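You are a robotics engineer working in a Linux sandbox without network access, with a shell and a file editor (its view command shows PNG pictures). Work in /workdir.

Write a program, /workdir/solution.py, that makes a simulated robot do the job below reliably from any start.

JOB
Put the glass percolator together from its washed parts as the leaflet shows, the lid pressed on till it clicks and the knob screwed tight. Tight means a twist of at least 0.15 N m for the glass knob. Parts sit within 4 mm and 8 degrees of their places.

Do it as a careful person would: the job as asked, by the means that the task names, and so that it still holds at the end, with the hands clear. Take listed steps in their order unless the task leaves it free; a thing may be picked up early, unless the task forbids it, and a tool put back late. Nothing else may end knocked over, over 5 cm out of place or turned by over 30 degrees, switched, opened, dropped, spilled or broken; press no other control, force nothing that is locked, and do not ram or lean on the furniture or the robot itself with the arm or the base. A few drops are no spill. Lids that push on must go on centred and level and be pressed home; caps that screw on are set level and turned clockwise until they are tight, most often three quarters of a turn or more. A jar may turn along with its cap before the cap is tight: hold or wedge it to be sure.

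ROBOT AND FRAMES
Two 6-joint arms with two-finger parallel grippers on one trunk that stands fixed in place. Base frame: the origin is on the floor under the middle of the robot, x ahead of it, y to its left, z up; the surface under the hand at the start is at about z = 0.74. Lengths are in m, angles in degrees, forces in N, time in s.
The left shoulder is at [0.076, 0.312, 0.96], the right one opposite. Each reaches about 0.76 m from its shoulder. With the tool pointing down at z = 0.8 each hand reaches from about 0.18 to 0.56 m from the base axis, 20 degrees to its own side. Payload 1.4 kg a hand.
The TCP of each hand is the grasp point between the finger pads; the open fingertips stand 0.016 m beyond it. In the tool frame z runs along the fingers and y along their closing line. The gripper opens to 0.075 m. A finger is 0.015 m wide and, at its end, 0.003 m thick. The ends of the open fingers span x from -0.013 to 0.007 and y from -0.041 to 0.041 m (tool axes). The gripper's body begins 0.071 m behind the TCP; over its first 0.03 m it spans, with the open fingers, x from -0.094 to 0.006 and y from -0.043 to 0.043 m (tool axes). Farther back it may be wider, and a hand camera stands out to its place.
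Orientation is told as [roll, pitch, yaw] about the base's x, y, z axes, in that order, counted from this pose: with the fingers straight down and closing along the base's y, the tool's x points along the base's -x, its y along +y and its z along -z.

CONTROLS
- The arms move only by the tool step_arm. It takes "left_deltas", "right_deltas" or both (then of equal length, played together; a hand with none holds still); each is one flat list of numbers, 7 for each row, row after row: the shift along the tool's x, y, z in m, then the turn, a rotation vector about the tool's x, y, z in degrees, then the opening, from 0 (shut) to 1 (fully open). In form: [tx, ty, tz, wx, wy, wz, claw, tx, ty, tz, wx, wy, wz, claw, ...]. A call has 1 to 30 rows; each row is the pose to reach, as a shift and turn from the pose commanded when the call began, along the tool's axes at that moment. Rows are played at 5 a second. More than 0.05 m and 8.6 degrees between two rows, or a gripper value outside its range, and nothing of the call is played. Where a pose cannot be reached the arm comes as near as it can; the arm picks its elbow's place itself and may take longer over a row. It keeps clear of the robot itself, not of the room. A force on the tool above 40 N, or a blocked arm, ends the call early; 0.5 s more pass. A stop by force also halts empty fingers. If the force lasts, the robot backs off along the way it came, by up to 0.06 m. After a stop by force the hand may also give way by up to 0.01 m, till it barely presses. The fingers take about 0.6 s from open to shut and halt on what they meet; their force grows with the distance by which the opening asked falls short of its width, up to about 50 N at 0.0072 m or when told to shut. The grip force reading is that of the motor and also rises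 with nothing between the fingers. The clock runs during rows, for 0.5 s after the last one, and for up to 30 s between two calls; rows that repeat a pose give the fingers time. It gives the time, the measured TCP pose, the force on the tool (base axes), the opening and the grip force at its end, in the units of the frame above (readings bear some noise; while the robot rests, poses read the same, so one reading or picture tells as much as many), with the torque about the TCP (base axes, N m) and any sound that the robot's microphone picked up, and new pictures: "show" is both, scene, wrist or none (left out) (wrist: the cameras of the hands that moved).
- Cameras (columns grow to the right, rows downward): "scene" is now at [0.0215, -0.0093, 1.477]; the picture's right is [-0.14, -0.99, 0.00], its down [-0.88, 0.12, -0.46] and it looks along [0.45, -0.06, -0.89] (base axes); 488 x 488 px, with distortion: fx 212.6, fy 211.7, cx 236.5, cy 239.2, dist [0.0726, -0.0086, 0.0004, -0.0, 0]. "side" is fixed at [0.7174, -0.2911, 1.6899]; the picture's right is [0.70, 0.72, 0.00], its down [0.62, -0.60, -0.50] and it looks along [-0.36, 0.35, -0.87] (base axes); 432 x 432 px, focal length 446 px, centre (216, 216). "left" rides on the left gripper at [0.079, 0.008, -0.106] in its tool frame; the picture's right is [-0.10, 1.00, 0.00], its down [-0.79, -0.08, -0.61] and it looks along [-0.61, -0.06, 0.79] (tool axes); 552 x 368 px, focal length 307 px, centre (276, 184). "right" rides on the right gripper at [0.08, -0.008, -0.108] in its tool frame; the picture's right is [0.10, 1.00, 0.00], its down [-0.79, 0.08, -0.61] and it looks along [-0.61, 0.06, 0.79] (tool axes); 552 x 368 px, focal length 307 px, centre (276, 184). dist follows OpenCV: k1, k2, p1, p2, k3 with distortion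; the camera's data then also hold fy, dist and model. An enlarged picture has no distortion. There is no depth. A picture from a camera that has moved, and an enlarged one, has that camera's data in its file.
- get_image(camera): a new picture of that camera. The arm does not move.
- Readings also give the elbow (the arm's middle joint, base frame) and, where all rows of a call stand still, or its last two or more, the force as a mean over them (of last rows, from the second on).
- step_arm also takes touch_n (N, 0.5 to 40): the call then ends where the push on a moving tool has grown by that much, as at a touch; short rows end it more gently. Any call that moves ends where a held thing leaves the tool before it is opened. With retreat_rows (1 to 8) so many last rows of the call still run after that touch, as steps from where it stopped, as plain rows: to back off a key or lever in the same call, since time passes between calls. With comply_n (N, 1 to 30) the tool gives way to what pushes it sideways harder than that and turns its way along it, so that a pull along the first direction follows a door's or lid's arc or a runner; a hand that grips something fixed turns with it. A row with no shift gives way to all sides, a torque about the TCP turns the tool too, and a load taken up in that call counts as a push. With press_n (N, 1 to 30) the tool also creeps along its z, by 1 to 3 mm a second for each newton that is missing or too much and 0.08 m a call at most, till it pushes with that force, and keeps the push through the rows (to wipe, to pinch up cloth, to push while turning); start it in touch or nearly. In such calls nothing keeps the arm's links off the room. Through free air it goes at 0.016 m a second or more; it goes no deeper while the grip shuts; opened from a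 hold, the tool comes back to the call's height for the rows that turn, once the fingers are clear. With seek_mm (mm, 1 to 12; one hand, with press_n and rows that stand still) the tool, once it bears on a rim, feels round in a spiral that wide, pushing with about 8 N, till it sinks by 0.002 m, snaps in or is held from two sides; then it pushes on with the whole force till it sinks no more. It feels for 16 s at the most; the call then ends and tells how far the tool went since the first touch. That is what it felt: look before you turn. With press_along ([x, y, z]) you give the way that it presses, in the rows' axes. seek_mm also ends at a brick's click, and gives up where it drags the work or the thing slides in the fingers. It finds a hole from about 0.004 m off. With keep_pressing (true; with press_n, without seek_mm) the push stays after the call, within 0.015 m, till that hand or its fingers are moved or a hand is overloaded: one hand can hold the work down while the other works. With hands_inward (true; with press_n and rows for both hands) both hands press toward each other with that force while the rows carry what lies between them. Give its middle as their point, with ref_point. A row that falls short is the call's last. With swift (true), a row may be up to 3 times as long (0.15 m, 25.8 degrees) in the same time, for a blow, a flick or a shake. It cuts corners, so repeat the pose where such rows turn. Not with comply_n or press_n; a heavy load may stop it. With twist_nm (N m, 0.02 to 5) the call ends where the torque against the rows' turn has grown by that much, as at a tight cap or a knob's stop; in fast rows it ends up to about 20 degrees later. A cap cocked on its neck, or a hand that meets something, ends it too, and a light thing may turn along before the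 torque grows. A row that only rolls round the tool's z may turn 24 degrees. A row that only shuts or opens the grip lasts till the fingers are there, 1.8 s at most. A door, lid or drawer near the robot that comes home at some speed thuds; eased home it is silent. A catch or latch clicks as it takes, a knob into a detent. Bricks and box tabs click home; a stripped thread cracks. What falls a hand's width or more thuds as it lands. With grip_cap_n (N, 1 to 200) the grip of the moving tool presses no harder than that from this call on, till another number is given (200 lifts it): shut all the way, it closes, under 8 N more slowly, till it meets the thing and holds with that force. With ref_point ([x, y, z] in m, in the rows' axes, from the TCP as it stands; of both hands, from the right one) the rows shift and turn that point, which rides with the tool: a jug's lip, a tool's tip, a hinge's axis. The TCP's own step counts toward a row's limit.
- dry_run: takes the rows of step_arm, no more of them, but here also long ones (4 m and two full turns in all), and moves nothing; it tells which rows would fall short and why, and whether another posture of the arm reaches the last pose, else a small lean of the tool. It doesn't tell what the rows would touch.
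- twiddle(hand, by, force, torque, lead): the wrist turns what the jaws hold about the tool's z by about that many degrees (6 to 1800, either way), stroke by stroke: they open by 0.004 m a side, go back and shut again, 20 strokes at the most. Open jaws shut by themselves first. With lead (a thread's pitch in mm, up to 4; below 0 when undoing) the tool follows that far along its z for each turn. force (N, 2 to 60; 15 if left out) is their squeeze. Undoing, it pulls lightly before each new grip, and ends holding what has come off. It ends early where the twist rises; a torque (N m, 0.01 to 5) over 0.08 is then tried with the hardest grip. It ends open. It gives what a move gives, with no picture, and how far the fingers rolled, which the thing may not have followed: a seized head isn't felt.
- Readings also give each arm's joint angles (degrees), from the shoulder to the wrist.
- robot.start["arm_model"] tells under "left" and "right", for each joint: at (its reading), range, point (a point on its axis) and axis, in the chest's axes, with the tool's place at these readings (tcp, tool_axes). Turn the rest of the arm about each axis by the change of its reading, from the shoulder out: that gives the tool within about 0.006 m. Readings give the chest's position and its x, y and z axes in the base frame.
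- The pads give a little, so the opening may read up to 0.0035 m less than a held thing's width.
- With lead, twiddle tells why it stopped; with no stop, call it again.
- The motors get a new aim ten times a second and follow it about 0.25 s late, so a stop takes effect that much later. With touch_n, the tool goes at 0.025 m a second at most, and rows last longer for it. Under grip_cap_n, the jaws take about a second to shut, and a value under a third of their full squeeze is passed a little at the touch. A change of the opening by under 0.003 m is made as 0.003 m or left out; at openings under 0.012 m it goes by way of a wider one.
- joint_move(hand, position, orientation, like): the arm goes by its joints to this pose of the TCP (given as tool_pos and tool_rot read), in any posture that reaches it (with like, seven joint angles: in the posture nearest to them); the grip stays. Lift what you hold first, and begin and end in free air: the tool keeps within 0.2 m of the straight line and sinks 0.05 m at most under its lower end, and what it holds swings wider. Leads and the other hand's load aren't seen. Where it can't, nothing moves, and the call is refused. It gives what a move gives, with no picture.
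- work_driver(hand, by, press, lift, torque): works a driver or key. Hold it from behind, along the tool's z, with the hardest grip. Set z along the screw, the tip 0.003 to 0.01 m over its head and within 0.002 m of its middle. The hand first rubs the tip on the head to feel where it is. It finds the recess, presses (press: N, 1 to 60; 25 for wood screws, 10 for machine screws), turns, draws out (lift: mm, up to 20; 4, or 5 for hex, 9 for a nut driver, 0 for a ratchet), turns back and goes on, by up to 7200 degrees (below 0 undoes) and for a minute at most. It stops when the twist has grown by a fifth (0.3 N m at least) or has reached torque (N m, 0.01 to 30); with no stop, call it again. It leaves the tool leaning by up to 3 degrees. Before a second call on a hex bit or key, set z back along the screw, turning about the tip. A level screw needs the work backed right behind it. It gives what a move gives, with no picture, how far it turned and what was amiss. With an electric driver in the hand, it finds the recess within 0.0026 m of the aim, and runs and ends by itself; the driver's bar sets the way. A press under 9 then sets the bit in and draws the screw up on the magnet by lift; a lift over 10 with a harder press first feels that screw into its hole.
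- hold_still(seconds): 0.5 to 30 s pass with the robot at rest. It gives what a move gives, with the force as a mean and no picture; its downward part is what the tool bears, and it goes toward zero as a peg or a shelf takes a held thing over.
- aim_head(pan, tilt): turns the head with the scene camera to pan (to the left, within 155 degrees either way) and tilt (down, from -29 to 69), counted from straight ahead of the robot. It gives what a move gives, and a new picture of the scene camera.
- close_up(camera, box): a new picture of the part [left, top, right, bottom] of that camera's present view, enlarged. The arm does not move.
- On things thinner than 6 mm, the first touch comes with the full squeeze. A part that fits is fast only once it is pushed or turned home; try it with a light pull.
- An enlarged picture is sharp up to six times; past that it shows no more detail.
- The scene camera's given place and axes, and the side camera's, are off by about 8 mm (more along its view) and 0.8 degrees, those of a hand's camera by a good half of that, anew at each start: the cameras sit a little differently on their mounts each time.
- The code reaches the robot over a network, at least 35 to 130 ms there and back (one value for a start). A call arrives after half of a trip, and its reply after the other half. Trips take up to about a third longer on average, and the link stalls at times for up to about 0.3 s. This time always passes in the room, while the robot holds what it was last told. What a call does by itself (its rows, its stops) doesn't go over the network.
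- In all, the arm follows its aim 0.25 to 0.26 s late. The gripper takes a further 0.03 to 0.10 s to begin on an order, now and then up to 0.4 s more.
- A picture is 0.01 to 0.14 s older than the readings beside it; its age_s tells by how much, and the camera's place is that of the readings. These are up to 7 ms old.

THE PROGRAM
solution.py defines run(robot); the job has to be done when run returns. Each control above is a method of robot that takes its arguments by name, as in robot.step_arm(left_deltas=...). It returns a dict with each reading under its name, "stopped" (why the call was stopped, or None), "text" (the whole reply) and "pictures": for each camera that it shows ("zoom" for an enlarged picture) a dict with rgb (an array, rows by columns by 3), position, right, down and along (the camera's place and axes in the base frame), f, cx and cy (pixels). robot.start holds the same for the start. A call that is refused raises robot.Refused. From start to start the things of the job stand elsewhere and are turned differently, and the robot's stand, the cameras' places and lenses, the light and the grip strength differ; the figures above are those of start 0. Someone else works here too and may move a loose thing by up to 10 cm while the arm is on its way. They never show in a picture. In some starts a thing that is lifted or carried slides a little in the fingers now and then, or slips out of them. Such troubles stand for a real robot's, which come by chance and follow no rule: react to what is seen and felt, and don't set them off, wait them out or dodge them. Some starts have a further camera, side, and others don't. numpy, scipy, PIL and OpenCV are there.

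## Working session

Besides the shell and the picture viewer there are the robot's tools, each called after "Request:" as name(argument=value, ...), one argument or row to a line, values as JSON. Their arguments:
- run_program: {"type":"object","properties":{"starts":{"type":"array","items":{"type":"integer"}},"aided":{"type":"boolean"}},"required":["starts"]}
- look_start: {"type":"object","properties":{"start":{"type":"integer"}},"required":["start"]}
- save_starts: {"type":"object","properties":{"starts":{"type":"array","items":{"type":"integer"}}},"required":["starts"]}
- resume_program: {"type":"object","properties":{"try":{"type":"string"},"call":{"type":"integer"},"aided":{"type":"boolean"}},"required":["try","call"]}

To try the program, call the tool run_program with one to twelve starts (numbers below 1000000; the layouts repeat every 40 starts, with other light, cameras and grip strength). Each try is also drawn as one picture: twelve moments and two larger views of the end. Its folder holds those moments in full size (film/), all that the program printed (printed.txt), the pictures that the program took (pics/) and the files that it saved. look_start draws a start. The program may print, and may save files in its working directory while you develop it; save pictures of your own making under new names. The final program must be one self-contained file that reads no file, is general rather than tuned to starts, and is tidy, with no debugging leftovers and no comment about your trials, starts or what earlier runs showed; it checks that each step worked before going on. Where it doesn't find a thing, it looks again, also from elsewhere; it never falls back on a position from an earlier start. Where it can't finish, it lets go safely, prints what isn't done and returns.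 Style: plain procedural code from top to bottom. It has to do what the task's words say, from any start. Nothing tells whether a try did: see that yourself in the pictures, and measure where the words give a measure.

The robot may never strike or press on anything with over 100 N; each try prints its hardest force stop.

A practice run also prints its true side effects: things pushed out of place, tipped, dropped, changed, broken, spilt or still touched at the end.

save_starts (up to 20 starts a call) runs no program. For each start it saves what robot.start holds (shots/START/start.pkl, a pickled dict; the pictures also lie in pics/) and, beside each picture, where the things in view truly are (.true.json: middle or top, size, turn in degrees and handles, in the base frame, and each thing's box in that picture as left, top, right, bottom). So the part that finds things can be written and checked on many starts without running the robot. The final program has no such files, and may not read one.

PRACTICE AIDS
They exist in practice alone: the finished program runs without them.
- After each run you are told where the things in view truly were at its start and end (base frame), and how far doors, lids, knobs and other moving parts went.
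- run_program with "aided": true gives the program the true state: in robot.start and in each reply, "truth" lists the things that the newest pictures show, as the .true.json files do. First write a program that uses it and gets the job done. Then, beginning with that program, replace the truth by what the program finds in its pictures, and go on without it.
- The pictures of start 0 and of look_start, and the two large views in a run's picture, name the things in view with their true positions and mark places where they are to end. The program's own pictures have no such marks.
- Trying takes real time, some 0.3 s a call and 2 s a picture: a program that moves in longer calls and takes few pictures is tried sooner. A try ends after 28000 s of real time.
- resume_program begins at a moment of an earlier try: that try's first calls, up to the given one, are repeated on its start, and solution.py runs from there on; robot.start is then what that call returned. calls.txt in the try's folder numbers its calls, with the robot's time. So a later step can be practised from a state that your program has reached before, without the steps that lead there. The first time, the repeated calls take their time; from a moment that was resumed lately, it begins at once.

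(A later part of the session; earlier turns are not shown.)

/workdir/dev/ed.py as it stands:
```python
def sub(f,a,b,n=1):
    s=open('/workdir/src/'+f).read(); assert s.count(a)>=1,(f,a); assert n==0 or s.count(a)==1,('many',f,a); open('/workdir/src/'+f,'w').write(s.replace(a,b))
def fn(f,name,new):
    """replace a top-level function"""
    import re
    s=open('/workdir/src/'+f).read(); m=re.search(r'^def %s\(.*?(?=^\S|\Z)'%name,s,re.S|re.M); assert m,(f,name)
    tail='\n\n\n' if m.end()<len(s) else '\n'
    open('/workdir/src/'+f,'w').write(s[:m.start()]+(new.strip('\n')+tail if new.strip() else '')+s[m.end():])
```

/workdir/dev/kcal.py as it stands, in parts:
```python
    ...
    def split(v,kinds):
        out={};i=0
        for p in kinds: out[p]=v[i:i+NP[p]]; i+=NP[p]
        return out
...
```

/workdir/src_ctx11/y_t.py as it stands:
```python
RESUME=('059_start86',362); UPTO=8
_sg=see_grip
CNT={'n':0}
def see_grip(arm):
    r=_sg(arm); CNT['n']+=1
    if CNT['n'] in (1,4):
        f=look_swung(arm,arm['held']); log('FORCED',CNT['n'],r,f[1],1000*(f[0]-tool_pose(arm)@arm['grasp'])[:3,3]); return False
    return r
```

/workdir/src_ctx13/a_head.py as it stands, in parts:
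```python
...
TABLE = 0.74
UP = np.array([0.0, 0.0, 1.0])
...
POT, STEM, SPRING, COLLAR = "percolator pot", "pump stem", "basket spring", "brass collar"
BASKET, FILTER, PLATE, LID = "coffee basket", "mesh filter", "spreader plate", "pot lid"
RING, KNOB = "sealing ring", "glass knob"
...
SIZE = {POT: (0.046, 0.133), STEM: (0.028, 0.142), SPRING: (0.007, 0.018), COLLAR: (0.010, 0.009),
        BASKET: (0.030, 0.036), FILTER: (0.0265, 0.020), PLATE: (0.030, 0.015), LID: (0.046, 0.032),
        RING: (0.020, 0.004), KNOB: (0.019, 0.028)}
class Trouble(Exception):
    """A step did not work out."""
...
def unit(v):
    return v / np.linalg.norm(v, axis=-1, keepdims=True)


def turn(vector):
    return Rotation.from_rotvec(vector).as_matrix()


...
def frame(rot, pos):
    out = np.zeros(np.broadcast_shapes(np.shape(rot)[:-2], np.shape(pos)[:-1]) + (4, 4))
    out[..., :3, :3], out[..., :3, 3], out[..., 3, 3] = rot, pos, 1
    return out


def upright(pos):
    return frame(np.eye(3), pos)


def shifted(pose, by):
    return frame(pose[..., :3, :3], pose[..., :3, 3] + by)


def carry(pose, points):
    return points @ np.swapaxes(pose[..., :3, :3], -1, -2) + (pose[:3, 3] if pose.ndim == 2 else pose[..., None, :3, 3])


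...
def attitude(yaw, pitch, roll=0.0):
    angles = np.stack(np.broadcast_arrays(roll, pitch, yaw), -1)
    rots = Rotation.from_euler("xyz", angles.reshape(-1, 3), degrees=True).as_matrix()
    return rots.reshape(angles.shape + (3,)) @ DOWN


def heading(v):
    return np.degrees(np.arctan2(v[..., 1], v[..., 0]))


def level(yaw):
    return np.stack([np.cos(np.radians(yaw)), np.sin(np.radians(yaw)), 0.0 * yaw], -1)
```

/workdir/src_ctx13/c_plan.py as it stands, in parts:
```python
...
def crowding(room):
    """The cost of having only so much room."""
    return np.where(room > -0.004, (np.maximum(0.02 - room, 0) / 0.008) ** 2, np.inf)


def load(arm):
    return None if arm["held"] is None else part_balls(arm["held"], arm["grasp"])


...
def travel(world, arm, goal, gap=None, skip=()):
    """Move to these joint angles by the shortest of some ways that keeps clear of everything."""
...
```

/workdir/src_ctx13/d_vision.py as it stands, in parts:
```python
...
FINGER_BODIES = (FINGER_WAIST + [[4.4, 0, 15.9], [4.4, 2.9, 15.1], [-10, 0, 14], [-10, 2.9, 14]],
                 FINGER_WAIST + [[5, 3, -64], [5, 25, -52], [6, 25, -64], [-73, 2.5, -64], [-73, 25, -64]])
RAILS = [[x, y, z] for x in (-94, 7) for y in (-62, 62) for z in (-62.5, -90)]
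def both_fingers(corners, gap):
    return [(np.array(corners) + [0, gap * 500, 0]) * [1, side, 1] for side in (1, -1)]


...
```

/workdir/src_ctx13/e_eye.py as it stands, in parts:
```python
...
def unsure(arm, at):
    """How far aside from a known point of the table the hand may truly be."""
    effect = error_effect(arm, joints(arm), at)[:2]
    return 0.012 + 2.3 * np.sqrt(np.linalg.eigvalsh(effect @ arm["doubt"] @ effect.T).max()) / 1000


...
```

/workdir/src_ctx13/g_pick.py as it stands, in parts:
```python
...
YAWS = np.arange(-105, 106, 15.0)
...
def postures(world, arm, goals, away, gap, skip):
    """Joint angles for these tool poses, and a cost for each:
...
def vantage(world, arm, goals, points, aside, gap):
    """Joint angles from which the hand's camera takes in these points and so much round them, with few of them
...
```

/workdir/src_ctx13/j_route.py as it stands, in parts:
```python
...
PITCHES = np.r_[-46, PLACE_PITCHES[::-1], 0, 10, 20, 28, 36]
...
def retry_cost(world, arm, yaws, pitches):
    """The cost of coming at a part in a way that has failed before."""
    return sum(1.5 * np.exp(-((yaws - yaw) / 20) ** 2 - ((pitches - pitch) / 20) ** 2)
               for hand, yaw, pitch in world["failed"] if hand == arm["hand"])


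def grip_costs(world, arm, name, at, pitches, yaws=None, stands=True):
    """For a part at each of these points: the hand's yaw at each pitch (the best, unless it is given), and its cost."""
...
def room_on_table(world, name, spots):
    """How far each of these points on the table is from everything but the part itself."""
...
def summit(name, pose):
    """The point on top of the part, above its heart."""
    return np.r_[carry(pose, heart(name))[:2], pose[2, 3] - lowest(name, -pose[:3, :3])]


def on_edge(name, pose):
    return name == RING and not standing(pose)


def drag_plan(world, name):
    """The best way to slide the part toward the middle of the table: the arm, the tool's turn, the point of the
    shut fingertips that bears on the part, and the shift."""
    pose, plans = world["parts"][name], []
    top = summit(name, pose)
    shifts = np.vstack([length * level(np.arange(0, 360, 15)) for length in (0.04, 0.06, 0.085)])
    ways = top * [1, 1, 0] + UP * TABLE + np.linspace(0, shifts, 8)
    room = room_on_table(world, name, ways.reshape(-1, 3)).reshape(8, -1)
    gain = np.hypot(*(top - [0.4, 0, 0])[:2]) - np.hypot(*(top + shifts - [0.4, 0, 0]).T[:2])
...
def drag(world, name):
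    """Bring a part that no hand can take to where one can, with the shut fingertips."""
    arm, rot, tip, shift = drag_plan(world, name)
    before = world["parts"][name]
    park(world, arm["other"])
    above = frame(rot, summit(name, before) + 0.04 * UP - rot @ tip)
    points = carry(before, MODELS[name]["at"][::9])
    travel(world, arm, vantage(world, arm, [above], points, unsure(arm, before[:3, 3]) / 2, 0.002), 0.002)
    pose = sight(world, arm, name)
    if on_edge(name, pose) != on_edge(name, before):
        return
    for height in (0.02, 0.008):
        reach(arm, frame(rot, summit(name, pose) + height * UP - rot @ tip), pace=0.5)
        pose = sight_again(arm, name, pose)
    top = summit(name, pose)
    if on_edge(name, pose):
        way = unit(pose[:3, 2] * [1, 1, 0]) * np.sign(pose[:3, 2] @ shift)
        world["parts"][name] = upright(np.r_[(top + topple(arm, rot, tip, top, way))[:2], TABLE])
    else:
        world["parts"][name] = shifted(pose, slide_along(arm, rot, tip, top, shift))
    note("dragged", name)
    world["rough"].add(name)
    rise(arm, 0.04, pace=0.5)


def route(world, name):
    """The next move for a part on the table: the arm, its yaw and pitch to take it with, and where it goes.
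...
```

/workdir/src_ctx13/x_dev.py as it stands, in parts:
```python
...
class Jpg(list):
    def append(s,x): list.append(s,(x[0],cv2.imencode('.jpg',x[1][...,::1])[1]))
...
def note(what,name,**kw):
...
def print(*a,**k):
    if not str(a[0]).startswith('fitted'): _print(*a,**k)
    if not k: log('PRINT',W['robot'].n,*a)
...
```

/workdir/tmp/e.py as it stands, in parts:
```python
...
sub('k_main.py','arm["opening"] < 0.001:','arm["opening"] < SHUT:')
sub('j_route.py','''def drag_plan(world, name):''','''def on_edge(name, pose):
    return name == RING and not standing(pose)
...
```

```bash
cd /workdir/dev; python3 - <<'E'
from ed import *
fn('j_route.py','drag_plan','''
def drag_shifts(world, name):
    """The best shifts by which the part could slide over free table, and the worth of each. It is to come nearer to
    the table's middle, and to where a hand can take it."""
    pose = world["parts"][name]
    at = summit(name, pose) * [1, 1, 0] + UP * TABLE
    shifts = np.vstack([length * level(np.arange(0, 360, 15)) for length in (0.04, 0.06, 0.085, 0.12)])
    gain = np.hypot(*(at - [0.4, 0, 0])[:2]) - np.hypot(*(at + shifts - [0.4, 0, 0]).T[:2])
    shifts, gain = shifts[gain > -0.03], gain[gain > -0.03]
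    room = room_on_table(world, name, (at + np.linspace(0, shifts, 10)).reshape(-1, 3)).reshape(10, -1)
    takes = [grip_costs(world, arm, name, at + shifts, PITCHES[::2])[1].min(1) for arm in world["arms"].values()]
    worth = 80 * np.minimum(gain, 0.08) + np.maximum(10 - np.min(takes, 0), 0) - 20 * np.linalg.norm(shifts, axis=1)
    worth += 12 * (unit(shifts) @ pose[:3, 2]) ** 2 * on_edge(name, pose)
    worth -= crowding(room[2:].min(0) - min(SIZE[name][0], room[0, 0]))
    best = np.argsort(-worth)[:12]
    return shifts[best], np.where(worth[best] > 0, worth[best], -np.inf)


def drag_plan(world, name):
    """The best way to slide the part to a better place: the arm, the tool's turn, the point of the shut fingertips
    that bears on the part, and the shift. The fingers lean outward to a far part, and toward the robot to a near one."""
    top, plans = summit(name, world["parts"][name]), []
    shifts, worth = drag_shifts(world, name)
    corners = np.vstack(both_fingers(FINGER_BODIES[0][4:], 0)) / 1000
    for arm in world["arms"].values():
        bearing = heading(top - arm["base"])
        leans = [(lean, bearing) for lean in (-35, -20, 0, 30, 40, 46, 52, 58)]
        for lean, toward in leans + [(lean, toward) for lean in (-20, -28) for toward in (-20, 0, 20)]:
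            rots = turn(level(toward - 90) * np.radians(lean)) @ attitude(bearing + YAWS, 0)
            weights = np.exp(-rots[:, 2] @ corners.T / 0.001)
            tips = weights @ corners / weights.sum(1, keepdims=True)
            goals = frame(rots, top - (rots @ tips[..., None])[..., 0])
            rails = carry(goals, np.array(RAILS) / 1000)[..., 2].min(1) - TABLE
            cost = postures(world, arm, goals, 0.04 * UP, 0.0, (name,))[1] + crowding(rails)
            for j in np.argsort(cost)[:min(4, np.isfinite(cost).sum())]:
                on_the_way = shifted(goals[j], np.linspace(0, shifts, 4)[1:])
                total = cost[j] + postures(world, arm, on_the_way, 0.04 * UP, 0.0, (name,))[1].max(0) - worth
                total += 2 * retry_cost(world, arm, bearing + YAWS[j], -lean)
                how = arm["hand"], bearing + YAWS[j], -lean
                plans.append((total.min(), arm, rots[j], tips[j], shifts[total.argmin()], how))
    best = min(plans, key=lambda x: x[0], default=[np.inf])
    if best[0] == np.inf:
        if name in world["rough"]:
            world["not at"].append((name, top))
        raise Trouble("no hand can take the %s where it is" % name)
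    world["failed"].append(best[5])
    note("route", name, drag=best[0], left=best[1]["hand"] == "left", how=np.array(best[5][1:]), shift=best[4])
    return best[1:5]
''')
sub('j_route.py',"""    travel(world, arm, vantage(world, arm, [above], points, unsure(arm, before[:3, 3]) / 2, 0.002), 0.002)
""","""    view = vantage(world, arm, [above, shifted(above, 0.07 * UP)], points, unsure(arm, before[:3, 3]) / 2, 0.002)
    travel(world, arm, view, 0.002)
""")
E
cat > t14.py <<'E'
from t5 import *
import time
def go(w,n):
    o=n.split()[1]+': '; t=time.time()
    for k in range(4):
        try:
            mv=route(w,n)
            if mv is None:
                arm,rot,tip,sh=drag_plan(w,n); o+='DRAG %s z%s > '%({k:np.round(v*1.0,3).tolist() for k,v in rt.LAST.items()},rot[:,2].round(2)); w['parts'][n]=shifted(w['parts'][n],sh); continue
            o+='%s %d %d (%.1f)'%(mv[0]['hand'],mv[1],mv[2],rt.LAST['cost']); break
        except Trouble as e: o+='FAIL'; break
    print(o,'%.0fs'%(time.time()-t))
for at in ([0.182,-0.02],[0.177,-0.022],[0.188,-0.015]):
  for m in (0.016,0.019):
    w=pickle.load(open('/workdir/runs/074_start32/state_104.pkl','rb'))[0]; w['parts'][COLLAR]=upright(np.r_[at,TABLE]); w['margin']=m; print(at,m,end=' '); go(w,COLLAR)
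for run,st,n in (('072_start130',567,KNOB),('072_start130',257,FILTER)):
    w=pickle.load(open('/workdir/runs/%s/state_%d.pkl'%(run,st),'rb'))[0]; 
    if n==FILTER: w['parts'][n][0,3]+=0.03
    go(w,n)
E
python3 t14.py
```

```text
[0.182, -0.02] 0.016 collar: DRAG {'drag': 2.432, 'left': 0.0, 'how': [66.432, 20.0], 'shift': [0.031, 0.116, 0.0]} z[-0.34 -0.   -0.94] > left 36 20 (5.6) 12s
[0.182, -0.02] 0.019 collar: DRAG {'drag': 4.407, 'left': 0.0, 'how': [66.432, 20.0], 'shift': [0.031, 0.116, 0.0]} z[-0.34 -0.   -0.94] > left 36 28 (5.7) 11s
[0.177, -0.022] 0.016 collar: DRAG {'drag': 4.072, 'left': 0.0, 'how': [67.151, 20.0], 'shift': [0.031, 0.116, 0.0]} z[-0.32  0.12 -0.94] > left 35 28 (5.7) 12s
[0.177, -0.022] 0.019 collar: FAIL 7s
[0.188, -0.015] 0.016 collar: DRAG {'drag': -0.523, 'left': 0.0, 'how': [80.79, 20.0], 'shift': [0.031, 0.116, 0.0]} z[-0.34 -0.   -0.94] > left 38 20 (5.3) 12s
[0.188, -0.015] 0.019 collar: DRAG {'drag': 1.171, 'left': 0.0, 'how': [80.79, 20.0], 'shift': [0.031, 0.116, 0.0]} z[-0.34 -0.   -0.94] > left 23 28 (5.5) 12s
knob: DRAG {'drag': -14.622, 'left': 1.0, 'how': [-9.864, -52.0], 'shift': [-0.082, -0.022, 0.0]} z[ 0.78 -0.13 -0.62] > left -43 -34 (1.3) 3s
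filter: DRAG {'drag': -13.929, 'left': 1.0, 'how': [13.857, -52.0], 'shift': [-0.085, 0.0, 0.0]} z[ 0.76 -0.22 -0.62] > left -18 -34 (1.0) 2s
```

```bash
cd /workdir; ls; cat src/y_t.py; wc -l src/*.py; cat dev/b.sh dev/final.py
```

```text
dev
pics
runs
shots
solution.py
src
src_ctx10
src_ctx11
src_ctx12
src_ctx13
src_ctx2
src_ctx3
src_ctx4
src_ctx5
src_ctx6
src_ctx7
src_ctx8
src_ctx9
start0
tmp
UPTO=3; MOST_TROUBLES=3
    88 src/a_head.py
   213 src/b_arm.py
   154 src/c_plan.py
   332 src/d_vision.py
   100 src/e_eye.py
   327 src/f_survey.py
   358 src/g_pick.py
   361 src/h_place.py
   105 src/i_knob.py
   249 src/j_route.py
   206 src/k_main.py
    62 src/x_collect.py
   146 src/x_dev.py
    62 src/x_survey.py
    15 src/x_t.py
     1 src/y_t.py
  2779 total
#!/bin/bash
cd /workdir; dev/build.sh $(cd src; ls [a-w]_*.py) "$@"
import glob,re,ast,sys
src=''.join(open(f).read().strip('\n')+'\n\n\n' for f in sorted(glob.glob('/workdir/src/[a-w]_*.py')))
src=''.join(l for l in src.splitlines(True) if not re.match(r'\s*note\(',l)).rstrip('\n')+'\n'
tree=ast.parse(src)
out=sys.argv[1] if len(sys.argv)>1 else '/workdir/solution.py'
open(out,'w').write(src)
loads=[n.id for n in ast.walk(tree) if isinstance(n,ast.Name) and isinstance(n.ctx,ast.Load)]
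top=set()
for n in tree.body:
    if isinstance(n,(ast.FunctionDef,ast.ClassDef)): top.add(n.name)
    elif isinstance(n,ast.Assign): top|={x.id for t in n.targets for x in ast.walk(t) if isinstance(x,ast.Name)}
    elif isinstance(n,(ast.Import,ast.ImportFrom)): top|={(a.asname or a.name) for a in n.names}
print('unused top',[t for t in top if t not in loads])
import builtins
for f in tree.body:
    if isinstance(f,ast.FunctionDef):
        st={n.id for n in ast.walk(f) if isinstance(n,ast.Name) and isinstance(n.ctx,ast.Store)}|{a.arg for a in ast.walk(f) if isinstance(a,ast.arg)}|{h.name for h in ast.walk(f) if isinstance(h,ast.ExceptHandler) and h.name}
        ld={n.id for n in ast.walk(f) if isinstance(n,ast.Name) and isinstance(n.ctx,ast.Load)}
        if st-ld-{'_'}: print(f.name,'unused',st-ld-{'_'})
        if ld-st-top-set(dir(builtins)): print(f.name,'UNDEFINED',ld-st-top-set(dir(builtins)))
        if st&top: print(f.name,'shadows',st&top)
L=src.splitlines(); print(len(L),'lines; over 130:',sum(len(l)>130 for l in L),'over 120:',sum(len(l)>120 for l in L))
```

```bash
cd /workdir; grep -n "^def " src/*.py | awk -F'def ' '{print $1 $2}' | cut -c1-150; ls tries 2>/dev/null | tail; ls | tail
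```

```text
src/a_head.py:36:unit(v):
src/a_head.py:40:turn(vector):
src/a_head.py:44:turn_of(rot):
src/a_head.py:48:frame(rot, pos):
src/a_head.py:54:upright(pos):
src/a_head.py:58:shifted(pose, by):
src/a_head.py:62:carry(pose, points):
src/a_head.py:66:swing(a, b):
src/a_head.py:72:angle_between(a, b):
src/a_head.py:76:attitude(yaw, pitch, roll=0.0):
src/a_head.py:82:heading(v):
src/a_head.py:86:level(yaw):
src/b_arm.py:15:new_arm(robot, hand):
src/b_arm.py:32:forward(arm, q):
src/b_arm.py:46:jacobian(axes, points, at):
src/b_arm.py:51:inverse(arm, goal, seed=None, margin=3.0):
src/b_arm.py:75:note_reading(arm, reply):
src/b_arm.py:86:joints(arm):
src/b_arm.py:90:tool_pose(arm):
src/b_arm.py:94:send(arm, aims, gap=None, **options):
src/b_arm.py:127:take_up_aim(arm):
src/b_arm.py:139:glide(arm, path, gap=None, pace=1.0, free=True):
src/b_arm.py:163:set_gap(arm, gap, **options):
src/b_arm.py:167:way_to(arm, point, goal, used):
src/b_arm.py:177:creep(arm, step, tolerance):
src/b_arm.py:195:strain(arm, q, point, force):
src/b_arm.py:201:shove(arm, poses, point, force):
src/b_arm.py:210:press(arm, point, force):
src/c_plan.py:16:body_balls(arm, q, gap, held=None):
src/c_plan.py:28:part_balls(name, pose):
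src/c_plan.py:37:pot_axis(world, height=0.0):
src/c_plan.py:42:posts(world, skip=()):
src/c_plan.py:64:box_corners(box):
src/c_plan.py:68:box_distance(points, low, high):
src/c_plan.py:73:post_distance(points, stand):
src/c_plan.py:79:clearance(world, arm, q, gap, held=None, skip=(), mind_other=False):
src/c_plan.py:102:crowding(room):
src/c_plan.py:107:load(arm):
src/c_plan.py:111:raised(arm, q, heights, reaches):
src/c_plan.py:120:travel(world, arm, goal, gap=None, skip=()):
src/c_plan.py:147:park(world, arm):
src/d_vision.py:4:prepare(shot, camera=None):
src/d_vision.py:16:camera_of(shot):
src/d_vision.py:20:project(pic, points):
src/d_vision.py:25:ray(pic, uv):
src/d_vision.py:30:onto_plane(pic, uv, z):
src/d_vision.py:35:edge_offsets(pic, uv, normal, span):
src/d_vision.py:59:circle(r, z, half=0, bulge=0.0):
src/d_vision.py:66:flanks(r, low, high):
src/d_vision.py:72:wire(points, radius):
src/d_vision.py:79:coil(r, turns, heights, radius):
src/d_vision.py:84:model(profile, *edges):
src/d_vision.py:125:behind_solid(profile, points, eye):
src/d_vision.py:143:behind_hull(planes, points, eye, margin=0.0004):
src/d_vision.py:151:outline(m, pose, pic):
src/d_vision.py:174:in_view(pic, points, uv):
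src/d_vision.py:186:fit(m, pose, pics, slack=(0.02, 0.02, 0.02, 6, 6, 0.01), prior=None, spans=(6, 5, 4, 3, 2.5, 2, 2)):
src/d_vision.py:222:least_found(m, pose, pic):
src/d_vision.py:233:polish(m, found, pics, slack, prior):
src/d_vision.py:255:edge_field(pic, blur):
src/d_vision.py:265:slide(m, pose, pic, window, blur=1.6, count=3):
src/d_vision.py:284:locate(m, poses, pic, aside=0.03, deep=0.02, tries=4, tilt=6.0, spin=0.01):
src/d_vision.py:313:both_fingers(corners, gap):
src/d_vision.py:317:hand_bodies(gap):
src/d_vision.py:323:hand_picture(shot, arm):
src/e_eye.py:5:snap(arm, points, margin):
src/e_eye.py:17:finger_model(gap):
src/e_eye.py:26:find_mount(arm):
src/e_eye.py:43:error_effect(arm, q, at):
src/e_eye.py:50:believe(arm, error, doubt):
src/e_eye.py:56:correct(arm, effect, miss, noise):
src/e_eye.py:65:ready_arm(arm):
src/e_eye.py:79:distrust(arm):
src/e_eye.py:85:unsure(arm, at):
src/e_eye.py:91:learn(arm, seen, cov, known, within=3):
src/f_survey.py:8:head_tile(robot, shot, corners):
src/f_survey.py:20:head_tiles(robot):
src/f_survey.py:28:from_above(tiles, table=None):
src/f_survey.py:54:disc(radius):
src/f_survey.py:58:blobs(mask, least):
src/f_survey.py:64:pixels(mask):
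src/f_survey.py:68:value_at(image, pic, points):
src/f_survey.py:73:see_table(pic):
src/f_survey.py:92:standing_things(pic):
src/f_survey.py:117:find_board(pic):
src/f_survey.py:134:rests_on(world, name, at):
src/f_survey.py:144:candidates(world, pic, name):
src/f_survey.py:173:with_handle(pic, at):
src/f_survey.py:181:covered(pic, name, pose):
src/f_survey.py:199:spring_pixels(pic, taken):
src/f_survey.py:211:ring_pixels(pic, taken):
src/f_survey.py:219:island_pixels(world, pic, taken, name):
src/f_survey.py:242:fallen_stem(pic, spots):
src/f_survey.py:254:guess_pose(world, pic, taken, name):
src/f_survey.py:268:misses(world, name, at):
src/f_survey.py:277:find_parts(world, pic, names):
src/f_survey.py:297:loose_parts(world):
src/f_survey.py:303:map_table(world, pic):
src/f_survey.py:323:survey(world):
src/g_pick.py:23:standing(pose):
src/g_pick.py:27:heart(name):
src/g_pick.py:32:lowest(name, rot):
src/g_pick.py:38:resting(name, at, yaw, tilt):
src/g_pick.py:44:foot(name, pose, yaw=0.0):
src/g_pick.py:59:grip_pose(name, at, yaw, pitch):
src/g_pick.py:67:wide_gap(name, stands=True):
src/g_pick.py:73:stand_off(name, at):
src/g_pick.py:78:postures(world, arm, goals, away, gap, skip):
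src/g_pick.py:95:vantage(world, arm, goals, points, aside, gap):
src/g_pick.py:125:spun(pose, angles):
src/g_pick.py:129:locate_spring(pose, pic, aside):
src/g_pick.py:146:look(arm, name, pose, aside, solids=()):
src/g_pick.py:165:look_tipped(arm, name, at, aside):
src/g_pick.py:180:reach(arm, goal, **options):
src/g_pick.py:192:rise(arm, by, **options):
src/g_pick.py:196:settle(arm, point, goal, aside, deep):
src/g_pick.py:209:look_swung(arm, name):
src/g_pick.py:218:see_grip(arm):
src/g_pick.py:234:check_grip(arm):
src/g_pick.py:240:on_table(arm, name, pose):
src/g_pick.py:247:sight(world, arm, name):
src/g_pick.py:272:sight_again(arm, name, pose):
src/g_pick.py:285:grip(arm, name, pose):
src/g_pick.py:294:pick(world, arm, name, yaw, pitch):
src/g_pick.py:333:let_go(arm, gap):
src/g_pick.py:338:put_down(world, arm, at, yaw, pitch):
src/h_place.py:19:release_height(name, pitch):
src/h_place.py:32:best_place(world, arm, name, pitch):
src/h_place.py:42:stack_solids(world, names):
src/h_place.py:49:held_solid(arm):
src/h_place.py:55:see_pot(world, arm, aside):
src/h_place.py:76:come_to_pot(world, arm, goals, gap=None):
src/h_place.py:86:see_stacked(world, arm, name, slack, above=0.0):
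src/h_place.py:105:see_stem(world, arm):
src/h_place.py:109:check_seat(world, arm, name, yaw, pitch):
src/h_place.py:127:target(world, name, height):
src/h_place.py:133:hold_at(arm, at, axis, yaw):
src/h_place.py:143:line_up(world, arm, name, yaw, entry):
src/h_place.py:171:height_of(world, arm):
src/h_place.py:176:sink(world, arm, height):
src/h_place.py:192:press_lid(arm):
src/h_place.py:205:see_knob(world, arm):
src/h_place.py:212:see_ring(world, arm):
src/h_place.py:228:turn_across(world, arm, way, gap):
src/h_place.py:244:push_ring(world, arm, high):
src/h_place.py:263:take_ring(world, arm, ring, high):
src/h_place.py:275:seat_ring(world, arm, yaw, pitch):
src/h_place.py:297:held_pitch(arm):
src/h_place.py:302:viewpoint(world, arm, name):
src/h_place.py:309:in_place(world, arm, name):
src/h_place.py:319:place(world, arm, name):
src/i_knob.py:9:twist(arm, by, force):
src/i_knob.py:20:grip_knob(world, arm, yaw, pitch):
src/i_knob.py:37:best_stroke(world):
src/i_knob.py:54:stroke(arm, by, idle, stiff):
src/i_knob.py:79:screw_knob(world):
src/j_route.py:9:slant_cost(pitch):
src/j_route.py:13:retry_cost(world, arm, yaws, pitches):
src/j_route.py:19:grip_costs(world, arm, name, at, pitches, yaws=None, stands=True):
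src/j_route.py:31:room_on_table(world, name, spots):
src/j_route.py:42:place_costs(world, name):
src/j_route.py:50:rate_spots(world, name, near):
src/j_route.py:64:best_spot(world, arm, name, pitch, spots, onward):
src/j_route.py:72:moves_standing(world, name):
src/j_route.py:89:tipped_grips(world, name, poses):
src/j_route.py:105:moves_tipped(world, name):
src/j_route.py:135:summit(name, pose):
src/j_route.py:140:on_edge(name, pose):
src/j_route.py:144:drag_shifts(world, name):
src/j_route.py:161:drag_plan(world, name):
src/j_route.py:193:slide_along(arm, rot, tip, top, shift):
src/j_route.py:204:topple(arm, rot, tip, top, way):
src/j_route.py:211:drag(world, name):
src/j_route.py:237:route(world, name):
src/k_main.py:10:back_off(world):
src/k_main.py:31:search_areas(world):
src/k_main.py:48:hand_views(world):
src/k_main.py:65:fell_into_place(world, name):
src/k_main.py:81:search(world, name):
src/k_main.py:100:set_aside(world, arm):
src/k_main.py:106:advance(world, name, anew):
src/k_main.py:132:recover(world):
src/k_main.py:143:finish_step(world, name):
src/k_main.py:167:clear_hands(world):
src/k_main.py:182:new_world(robot):
src/k_main.py:195:run(robot):
src/x_collect.py:4:rec(tag,arm,r,**kw):
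src/x_collect.py:10:proj(p,X):
src/x_collect.py:13:run(robot):
src/x_dev.py:5:log(*a): print(*a,file=LOGF,flush=True)
src/x_dev.py:10:truth(cam='scene'):
src/x_dev.py:17:tpose(n):
src/x_dev.py:21:note(what,name,**kw):
src/x_dev.py:34:overlay(m,pose,pic):
src/x_dev.py:41:snap(arm,*a):
src/x_dev.py:44:look(arm,name,pose,aside,solids=()):
src/x_dev.py:49:see_stacked(world,arm,name,*a):
src/x_dev.py:54:new_world(robot):
src/x_dev.py:60:find_mount(arm):
src/x_dev.py:63:head_tiles(robot):
src/x_dev.py:67:from_above(tiles,table=None):
src/x_dev.py:73:look_tipped(arm,name,at,aside):
src/x_dev.py:76:look_swung(arm,name):
src/x_dev.py:79:survey(world):
src/x_dev.py:82:travel(world,arm,*a):
src/x_dev.py:86:pick(world,arm,name,*a):
src/x_dev.py:91:back_off(world):
src/x_dev.py:106:send(arm,aims,gap=None,**o):
src/x_dev.py:111:save(tag):
src/x_dev.py:117:restore(robot):
src/x_dev.py:131:print(*a,**k):
src/x_dev.py:135:finish_step(world,name):
src/x_dev.py:140:run(robot):
src/x_survey.py:4:rec(tag,arm,r,**kw):
src/x_survey.py:10:proj(p,X):
src/x_survey.py:13:run(robot):
src/x_t.py:3:run(robot):
src_ctx2
src_ctx3
src_ctx4
src_ctx5
src_ctx6
src_ctx7
src_ctx8
src_ctx9
start0
tmp
```

```bash
cd /workdir; sed -n 130,249p src/j_route.py; cat src/k_main.py; cat src/x_dev.py | sed -n 100,146p; ls runs | tail -12
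```

```text
            j = value.argmin()
            moves.append((cost[k] + value[j], arm, yaws[k], PITCHES[k], (spots[j], yaws[k] + turns[j], PITCHES[k])))
    return moves


def summit(name, pose):
    """The point on top of the part, above its heart."""
    return np.r_[carry(pose, heart(name))[:2], pose[2, 3] - lowest(name, -pose[:3, :3])]


def on_edge(name, pose):
    return name == RING and not standing(pose)


def drag_shifts(world, name):
    """The best shifts by which the part could slide over free table, and the worth of each. It is to come nearer to
    the table's middle, and to where a hand can take it."""
    pose = world["parts"][name]
    at = summit(name, pose) * [1, 1, 0] + UP * TABLE
    shifts = np.vstack([length * level(np.arange(0, 360, 15)) for length in (0.04, 0.06, 0.085, 0.12)])
    gain = np.hypot(*(at - [0.4, 0, 0])[:2]) - np.hypot(*(at + shifts - [0.4, 0, 0]).T[:2])
    shifts, gain = shifts[gain > -0.03], gain[gain > -0.03]
    room = room_on_table(world, name, (at + np.linspace(0, shifts, 10)).reshape(-1, 3)).reshape(10, -1)
    takes = [grip_costs(world, arm, name, at + shifts, PITCHES[::2])[1].min(1) for arm in world["arms"].values()]
    worth = 80 * np.minimum(gain, 0.08) + np.maximum(10 - np.min(takes, 0), 0) - 20 * np.linalg.norm(shifts, axis=1)
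    worth += 12 * (unit(shifts) @ pose[:3, 2]) ** 2 * on_edge(name, pose)
    worth -= crowding(room[2:].min(0) - min(SIZE[name][0], room[0, 0]))
    best = np.argsort(-worth)[:12]
    return shifts[best], np.where(worth[best] > 0, worth[best], -np.inf)


def drag_plan(world, name):
    """The best way to slide the part to a better place: the arm, the tool's turn, the point of the shut fingertips
    that bears on the part, and the shift. The fingers lean outward to a far part, and toward the robot to a near one."""
    top, plans = summit(name, world["parts"][name]), []
    shifts, worth = drag_shifts(world, name)
    corners = np.vstack(both_fingers(FINGER_BODIES[0][4:], 0)) / 1000
    for arm in world["arms"].values():
        bearing = heading(top - arm["base"])
        leans = [(lean, bearing) for lean in (-35, -20, 0, 30, 40, 46, 52, 58)]
        for lean, toward in leans + [(lean, toward) for lean in (-20, -28) for toward in (-20, 0, 20)]:
            rots = turn(level(toward - 90) * np.radians(lean)) @ attitude(bearing + YAWS, 0)
            weights = np.exp(-rots[:, 2] @ corners.T / 0.001)
            tips = weights @ corners / weights.sum(1, keepdims=True)
            goals = frame(rots, top - (rots @ tips[..., None])[..., 0])
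            rails = carry(goals, np.array(RAILS) / 1000)[..., 2].min(1) - TABLE
            cost = postures(world, arm, goals, 0.04 * UP, 0.0, (name,))[1] + crowding(rails)
            for j in np.argsort(cost)[:min(4, np.isfinite(cost).sum())]:
                on_the_way = shifted(goals[j], np.linspace(0, shifts, 4)[1:])
                total = cost[j] + postures(world, arm, on_the_way, 0.04 * UP, 0.0, (name,))[1].max(0) - worth
                total += 2 * retry_cost(world, arm, bearing + YAWS[j], -lean)
                how = arm["hand"], bearing + YAWS[j], -lean
                plans.append((total.min(), arm, rots[j], tips[j], shifts[total.argmin()], how))
    best = min(plans, key=lambda x: x[0], default=[np.inf])
    if best[0] == np.inf:
        if name in world["rough"]:
            world["not at"].append((name, top))
        raise Trouble("no hand can take the %s where it is" % name)
    world["failed"].append(best[5])
    note("route", name, drag=best[0], left=best[1]["hand"] == "left", how=np.array(best[5][1:]), shift=best[4])
    return best[1:5]


def slide_along(arm, rot, tip, top, shift):
    """Slide a part with the fingertips pressed lightly on its top. Gives how far it went."""
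    settle(arm, tip, top + 0.005 * UP, 0.002, 0.004)
    reach(arm, frame(rot, top - 0.003 * UP - rot @ tip), pace=0.3, free=False)
    press(arm, tip, 4)
    start = tool_pose(arm)
    shove(arm, shifted(start, np.linspace(0 * UP, shift, 16)[1:]), tip, 5)
    press(arm, tip, 0)
    return (carry(tool_pose(arm), tip) - carry(start, tip)) * [1, 1, 0]


def topple(arm, rot, tip, top, way):
    """Push over a ring that stands on its edge, with the fingertips against its top. Gives how far its middle went."""
    for ahead, height in ((-0.016, 0.008), (-0.016, -0.009), (0.02, -0.009)):
        reach(arm, frame(rot, top + ahead * way + height * UP - rot @ tip), pace=0.3, free=ahead < 0)
    return way * SIZE[RING][0]


def drag(world, name):
    """Bring a part that no hand can take to where one can, with the shut fingertips."""
    arm, rot, tip, shift = drag_plan(world, name)
    before = world["parts"][name]
    park(world, arm["other"])
    above = frame(rot, summit(name, before) + 0.04 * UP - rot @ tip)
    points = carry(before, MODELS[name]["at"][::9])
    view = vantage(world, arm, [above, shifted(above, 0.07 * UP)], points, unsure(arm, before[:3, 3]) / 2, 0.002)
    travel(world, arm, view, 0.002)
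    pose = sight(world, arm, name)
    if on_edge(name, pose) != on_edge(name, before):
        return
    for height in (0.02, 0.008):
        reach(arm, frame(rot, summit(name, pose) + height * UP - rot @ tip), pace=0.5)
        pose = sight_again(arm, name, pose)
    top = summit(name, pose)
    if on_edge(name, pose):
        way = unit(pose[:3, 2] * [1, 1, 0]) * np.sign(pose[:3, 2] @ shift)
        world["parts"][name] = upright(np.r_[(top + topple(arm, rot, tip, top, way))[:2], TABLE])
    else:
        world["parts"][name] = shifted(pose, slide_along(arm, rot, tip, top, shift))
    note("dragged", name)
    world["rough"].add(name)
    rise(arm, 0.04, pace=0.5)


def route(world, name):
    """The next move for a part on the table: the arm, its yaw and pitch to take it with, and where it goes.
    That is None for the pot; else it is a point on the table, with the hand's yaw and pitch there.
    Gives None where no hand can take the part."""
    if on_edge(name, world["parts"][name]):
        return None
    tipped = name in TIPPED and not standing(world["parts"][name])
    moves = moves_tipped(world, name) if tipped else moves_standing(world, name)
    best = min(moves, key=lambda x: x[0], default=[np.inf])
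    if best[0] == np.inf:
        return None
    note("route", name, cost=best[0], left=best[1]["hand"] == "left", yaw=best[2], pitch=best[3], goal=np.r_[best[4][0], best[4][1:]] if best[4] else 0)
    return best[1:]


# ---------------------------------------------------------------- the job

MOST_TROUBLES = 12
# A step may end in a trouble that it has noticed, or over a picture or a pose that cannot be reckoned with.
SETBACKS = Trouble, ValueError, LookupError, cv2.error


def back_off(world):
    """Bring both hands up clear of the work, and note it if a part has left the fingers."""
    for arm in world["arms"].values():
        if arm["adrift"]:
            take_up_aim(arm)
            world["margin"] += 0.003
        if not arm["held"] and arm["gap"] < arm["opening"] - 0.002:
            set_gap(arm, arm["opening"] + 0.01)
        centres, radii = body_balls(arm, joints(arm), arm["opening"], load(arm))
        by = TABLE + 0.18 - (centres[:, 2] - radii).min()
        if by > 0:
            goal = shifted(tool_pose(arm), stand_off(None, tool_pose(arm)[:3, 3]) * [1, 1, 0])
            rises = inverse(arm, shifted(goal, np.outer(np.linspace(0, by, 9)[1:], UP)), joints(arm), 1.0)[0]
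            glide(arm, rises, pace=0.5)
        if arm["adrift"]:
            take_up_aim(arm)
            arm["adrift"] = False
        if arm["held"] and arm["opening"] < SHUT:
            let_go(arm, 0.03)


def search_areas(world):
    """The patches of the table to search, each with an arm and poses for it to look from. First come the places that
    the head camera cannot see: behind the pot, and along the robot's own body."""
    for arm in world["arms"].values() if POT in world["parts"] else ():
        middle = pot_axis(world) * [1.26, 1.26, 1]
        out = heading(middle - arm["base"])
        goals = [frame(turn(level(out - 90) * np.radians(lean)) @ attitude(out + yaw, 0),
                       middle + 0.22 * UP - lean / 220 * level(out) - 0.04 * level(out + yaw))
                 for lean in (0, 20, 35) for yaw in (0, 40, -40, 80, -80)]
        yield arm, goals, middle + 0.04 * level(np.array([180, 120, 240, 60, 300, 0]) + out)
    for x in (0.155, 0.38):
        for y in (0.16, 0.44, -0.16, -0.44):
            goals = [frame(attitude(0, pitch), [x + ahead, y, 0.94]) for pitch in (15, 0) for ahead in (0.07, 0.1)]
            corners = np.array([[x + dx, y + dy, TABLE] for dy in (-0.15, 0, 0.15) for dx in (0, 0.13)])
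            yield world["arms"]["left" if y > 0 else "right"], goals, corners


def hand_views(world):
    """Look at the table with the hands, patch by patch."""
    table = world["table"].copy()
    edge, last = np.rint((VIEW_HIGH[0] - np.array([0.26, 0.152])) * VIEW_SCALE).astype(int)
    table[edge:last] = table[edge]
    for arm, goals, corners in search_areas(world):
        gap = None if arm["held"] else 0.01
        try:
            view = vantage(world, arm, goals, corners, 0, gap or arm["opening"])
        except Trouble:
            continue
        park(world, arm["other"])
        travel(world, arm, view, gap)
        tiles = [snap(arm, points, 0.03) for points in (corners[:4], corners[2:], corners + [0.13, 0, 0])]
        yield from_above(tiles, table)


def fell_into_place(world, name):
    """Look whether a part that has left the fingers above the pot has ended up where it belongs."""
    costs = place_costs(world, name)
    arm = world["arms"][min(costs, key=lambda hand: costs[hand].min())]
    park(world, arm["other"])
    come_to_pot(world, arm, [frame(attitude(*viewpoint(world, arm, name)), pot_axis(world, 0.21))], 0.05)
    world["stack"][name] = upright(UP * PLACE[name][2])
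    if in_place(world, arm, name):
        world["parts"].pop(name, None)
        return True
    del world["stack"][name]
    if name in world["parts"]:
        world["over pot"] = None
    return False


def search(world, name):
    """Find a part that the head camera does not show: it may be hidden."""
    poses = []
    for pic in hand_views(world):
        if POT in world["parts"]:
            pic["table"] &= cv2.dilate(covered(pic, POT, world["parts"][POT]), disc(0.015)) == 0
        found, taken = find_parts(world, pic, loose_parts(world))
        pose = found[name] if name in found else guess_pose(world, pic, taken, name)
        if name in found or pose is not None and not standing(pose):
            poses = [pose]
            break
        poses += [] if pose is None else [pose]
    if not poses:
        world["not at"] = []
        raise Trouble("the %s is nowhere to be seen" % name)
    world["parts"][name] = poses[0]
    world["rough"].add(name)


def set_aside(world, arm):
    """Set the held part down on the table, where it will be easy to take again."""
    name, pitch = arm["held"], np.clip(held_pitch(arm), PITCHES[0], PITCHES[-1])
    put_down(world, arm, *best_spot(world, arm, name, pitch, *rate_spots(world, name, tool_pose(arm)[:3, 3]))[1])


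def advance(world, name, anew):
    """Make the next move with this part: into the pot, or first to a better place on the table.
    With anew, a part that is still in the hand is set down to be gripped afresh."""
    for arm in world["arms"].values():
        if arm["held"]:
            pitch = held_pitch(arm)
            askew = abs(arm["grasp"][1, 2]) > 0.25 or not -45 < pitch < -5
            awkward = anew or askew or best_place(world, arm, name, pitch)[1] > 6
            return set_aside(world, arm) if awkward else place(world, arm, name)
    lost = name not in world["parts"] or name in world["rough"]
    if lost and name == world["over pot"] != LID and fell_into_place(world, name):
        return
    if name not in world["parts"]:
        return search(world, name)
    move = route(world, name)
    if move is None:
        return drag(world, name)
    arm, yaw, pitch, goal = move
    park(world, arm["other"])
    if not pick(world, arm, name, yaw, pitch):
        return
    if goal:
        return put_down(world, arm, *goal)
    return set_aside(world, arm) if arm["slipped"] else place(world, arm, name)


def recover(world):
    """Back off and look at everything again. A part that has slipped is first set down, before it falls."""
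    back_off(world)
    for arm in world["arms"].values():
        slipped, arm["slipped"] = arm["slipped"], False
        if slipped and arm["held"]:
            set_aside(world, arm)
    survey(world)
    world["stale"] = False


def finish_step(world, name):
    """Go on with one part till it is in its place. After any trouble, begin with a fresh look."""
    troubles = 0
    for _ in range(3 * MOST_TROUBLES):
        try:
            if world["stale"]:
                recover(world)
            if POT not in world["parts"]:
                search(world, POT)
            if name not in world["stack"]:
                advance(world, name, troubles % 2 == 0)
            if name in world["stack"]:
                return screw_knob(world) if name == KNOB else None
        except (*SETBACKS, world["robot"].Refused) as trouble:
            print("%s: %s" % (name, trouble))
            troubles, world["stale"] = troubles + 1, True
            if name == RING:
                # The ring counts only once it has been seen to lie flat.
                world["stack"].pop(RING, None)
            if troubles == MOST_TROUBLES:
                break
    raise Trouble("the %s could not be fitted" % name)


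def clear_hands(world):
    """Set down what is still held, and fold both arms away."""
    for _ in range(3):
        try:
            back_off(world)
            for arm in world["arms"].values():
                if arm["held"]:
                    set_aside(world, arm)
            for arm in world["arms"].values():
                park(world, arm)
            return
        except (*SETBACKS, world["robot"].Refused) as trouble:
            print("while clearing the hands: %s" % trouble)


def new_world(robot):
    """All that is known of the work. parts holds the poses of the pot and the loose parts, and stack those of the
    fitted parts in the pot's frame; rough names the parts whose place is only guessed."""
    arms = {hand: new_arm(robot, hand) for hand in HANDS}
    for hand, other in zip(HANDS, HANDS[::-1]):
        arms[hand]["other"] = arms[other]
    for arm in arms.values():
        ready_arm(arm)
    return {"robot": robot, "arms": arms, "parts": {}, "stack": {}, "rough": set(), "boxes": [], "board": None,
            "spots": np.zeros((0, 3)), "not at": [], "failed": [], "handled": None, "over pot": None,
            "margin": 0.016, "stale": True}


def run(robot):
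    world, to_do = new_world(robot), list(ORDER)
    try:
        for arm in world["arms"].values():
            find_mount(arm)
        while to_do:
            finish_step(world, to_do[0])
            print("fitted: the %s" % to_do.pop(0))
    except Trouble as trouble:
        print("giving up: %s" % trouble)
    clear_hands(world)
    print("not done: " + ", ".join(to_do) if to_do else "The percolator is put together.")
            if k!='close_up' and k!='get_image' and (out.get('stopped') or re.search('click|thud|crack|sound|hear|reach',out['text'])): log('  !!',s.n,out.get('stopped'),re.findall('.*(?:click|thud|crack|sound|hear|reach).*',out['text']))
            return out
        return g
import re, traceback
MOVES=open('moves.txt','w')
_send=send
def send(arm,aims,gap=None,**o):
    try: _send(arm,aims,gap,**o)
    finally:
        a=np.array(aims); st=[f.name for f in traceback.extract_stack()][-5:-1]
        MOVES.write('%d %s %s n%d aim %s q %s tcp %s F %s sag %s\n'%(W['robot'].n,arm['hand'][0],'>'.join(st),len(a),a[max(0,len(a)-2)],arm['q'],(1000*tool_pose(arm)[:3,3]).round(1),arm['force'].round(0),arm['sag'])); MOVES.flush()
def save(tag):
    w=W['world']; w['robot']=None
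    for a in w['arms'].values(): a['robot']=None; a['reply']={k:v for k,v in a['reply'].items() if k!='pictures'}
    pickle.dump((w,TR,W.get('arm',{}).get('hand'),W.get('yaw')),open('state_%d.pkl'%W['robot'].n,'wb')); log('STATE',W['robot'].n,tag)
    for a in w['arms'].values(): a['robot']=W['robot']
    w['robot']=W['robot']
def restore(robot):
    import glob
    w,tr,hand,yaw=pickle.load(open(sorted(glob.glob('/workdir/runs/%s*/state_%d.pkl'%RESUME))[0],'rb')); TR.update(tr); robot.n=RESUME[1]
    w['robot']=robot; W.update(robot=robot,world=w,arm=w['arms'].get(hand,{}),yaw=yaw)
    w.setdefault('failed',[]); w.setdefault('handled',None); w.setdefault('over pot',None); w.setdefault('stale',False)
    for a in w['arms'].values(): a['robot']=robot; a.setdefault('adrift',False); a.setdefault('slipped',False); a.setdefault('idle',[]); a.setdefault('stiff',[])
    for h,a in w['arms'].items():
        if 'at first' not in a:
            b=dict(a,error=np.zeros(11),drift=np.eye(4)); b['error'][7]=-1.0; b['doubt']=np.diag(np.square([0.7, 0.3, 0.3, 2.0, 1.3, 2.0, 0.25, 0.5, 25, 25, 15]))
            at = np.r_[b["base"][:2] * 0.7 + [0.36, 0], 0.8]; e = error_effect(b, inverse(b, frame(attitude(0, -20), at))[0], at)[:3]
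            correct(b, e, [0, 0, -3.7] - e @ b["error"], np.diag(np.square([16, 16, 4]))); a['at first']=b['error'],b['doubt']
    if FIX: FIX(w,robot)
    return w
_print=print
def print(*a,**k):
    if not str(a[0]).startswith('fitted'): _print(*a,**k)
    if not k: log('PRINT',W['robot'].n,*a)
_fs=finish_step
def finish_step(world,name):
    if name in world['stack'] and name!=KNOB: return
    if ORDER.index(name)>=UPTO: raise Trouble('upto')
    W['name']=name; save(name); _fs(world,name)
_run=run
def run(robot):
    try:
        _run(Count(robot)); truth(); print('END %.0fs'%(time.time()-T0),[(n.split()[1],round(1000*(TR[n]['foot_top_z'][0]-TABLE)),TR[n]['tilt']) for n in ORDER if n in TR])
    finally:
        for a in W['world']['arms'].values(): log(a['hand'],'err',a['error'],'kick',a['kick'].ravel())
        pickle.dump(list(PICS),open('pics.pkl','wb')); log('peak MB',__import__('resource').getrusage(0).ru_maxrss//1024)
UPTO=9; VERB=True; RESUME=None; FIX=None
072_start129
072_start130
072_start131
072_start132
072_start133
073_start28
073_start29
073_start30
073_start31
073_start32
073_start33
074_start32
```

```bash
cd /workdir; python3 - <<'E'
import sys; sys.path.insert(0,'dev')
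import os; os.chdir('dev')
from ed import *
sub('j_route.py','''    """The best way to slide the part to a better place: the arm, the tool's turn, the point of the shut fingertips
    that bears on the part, and the shift. The fingers lean outward to a far part, and toward the robot to a near one."""''','''    """The best way to slide the part to a better place: the arm, the tool's turn, the point of the shut fingertips
    that bears on the part, and the shift. The fingers lean outward to a far part, and inward to a near one."""''')
E
grep STATE runs/074_start32/log.txt; echo "RESUME=('074_start32',104); UPTO=3" > src/y_t.py; dev/b.sh x_dev.py y_t.py
```

```text
STATE 8 pump stem
STATE 66 basket spring
STATE 104 brass collar
```

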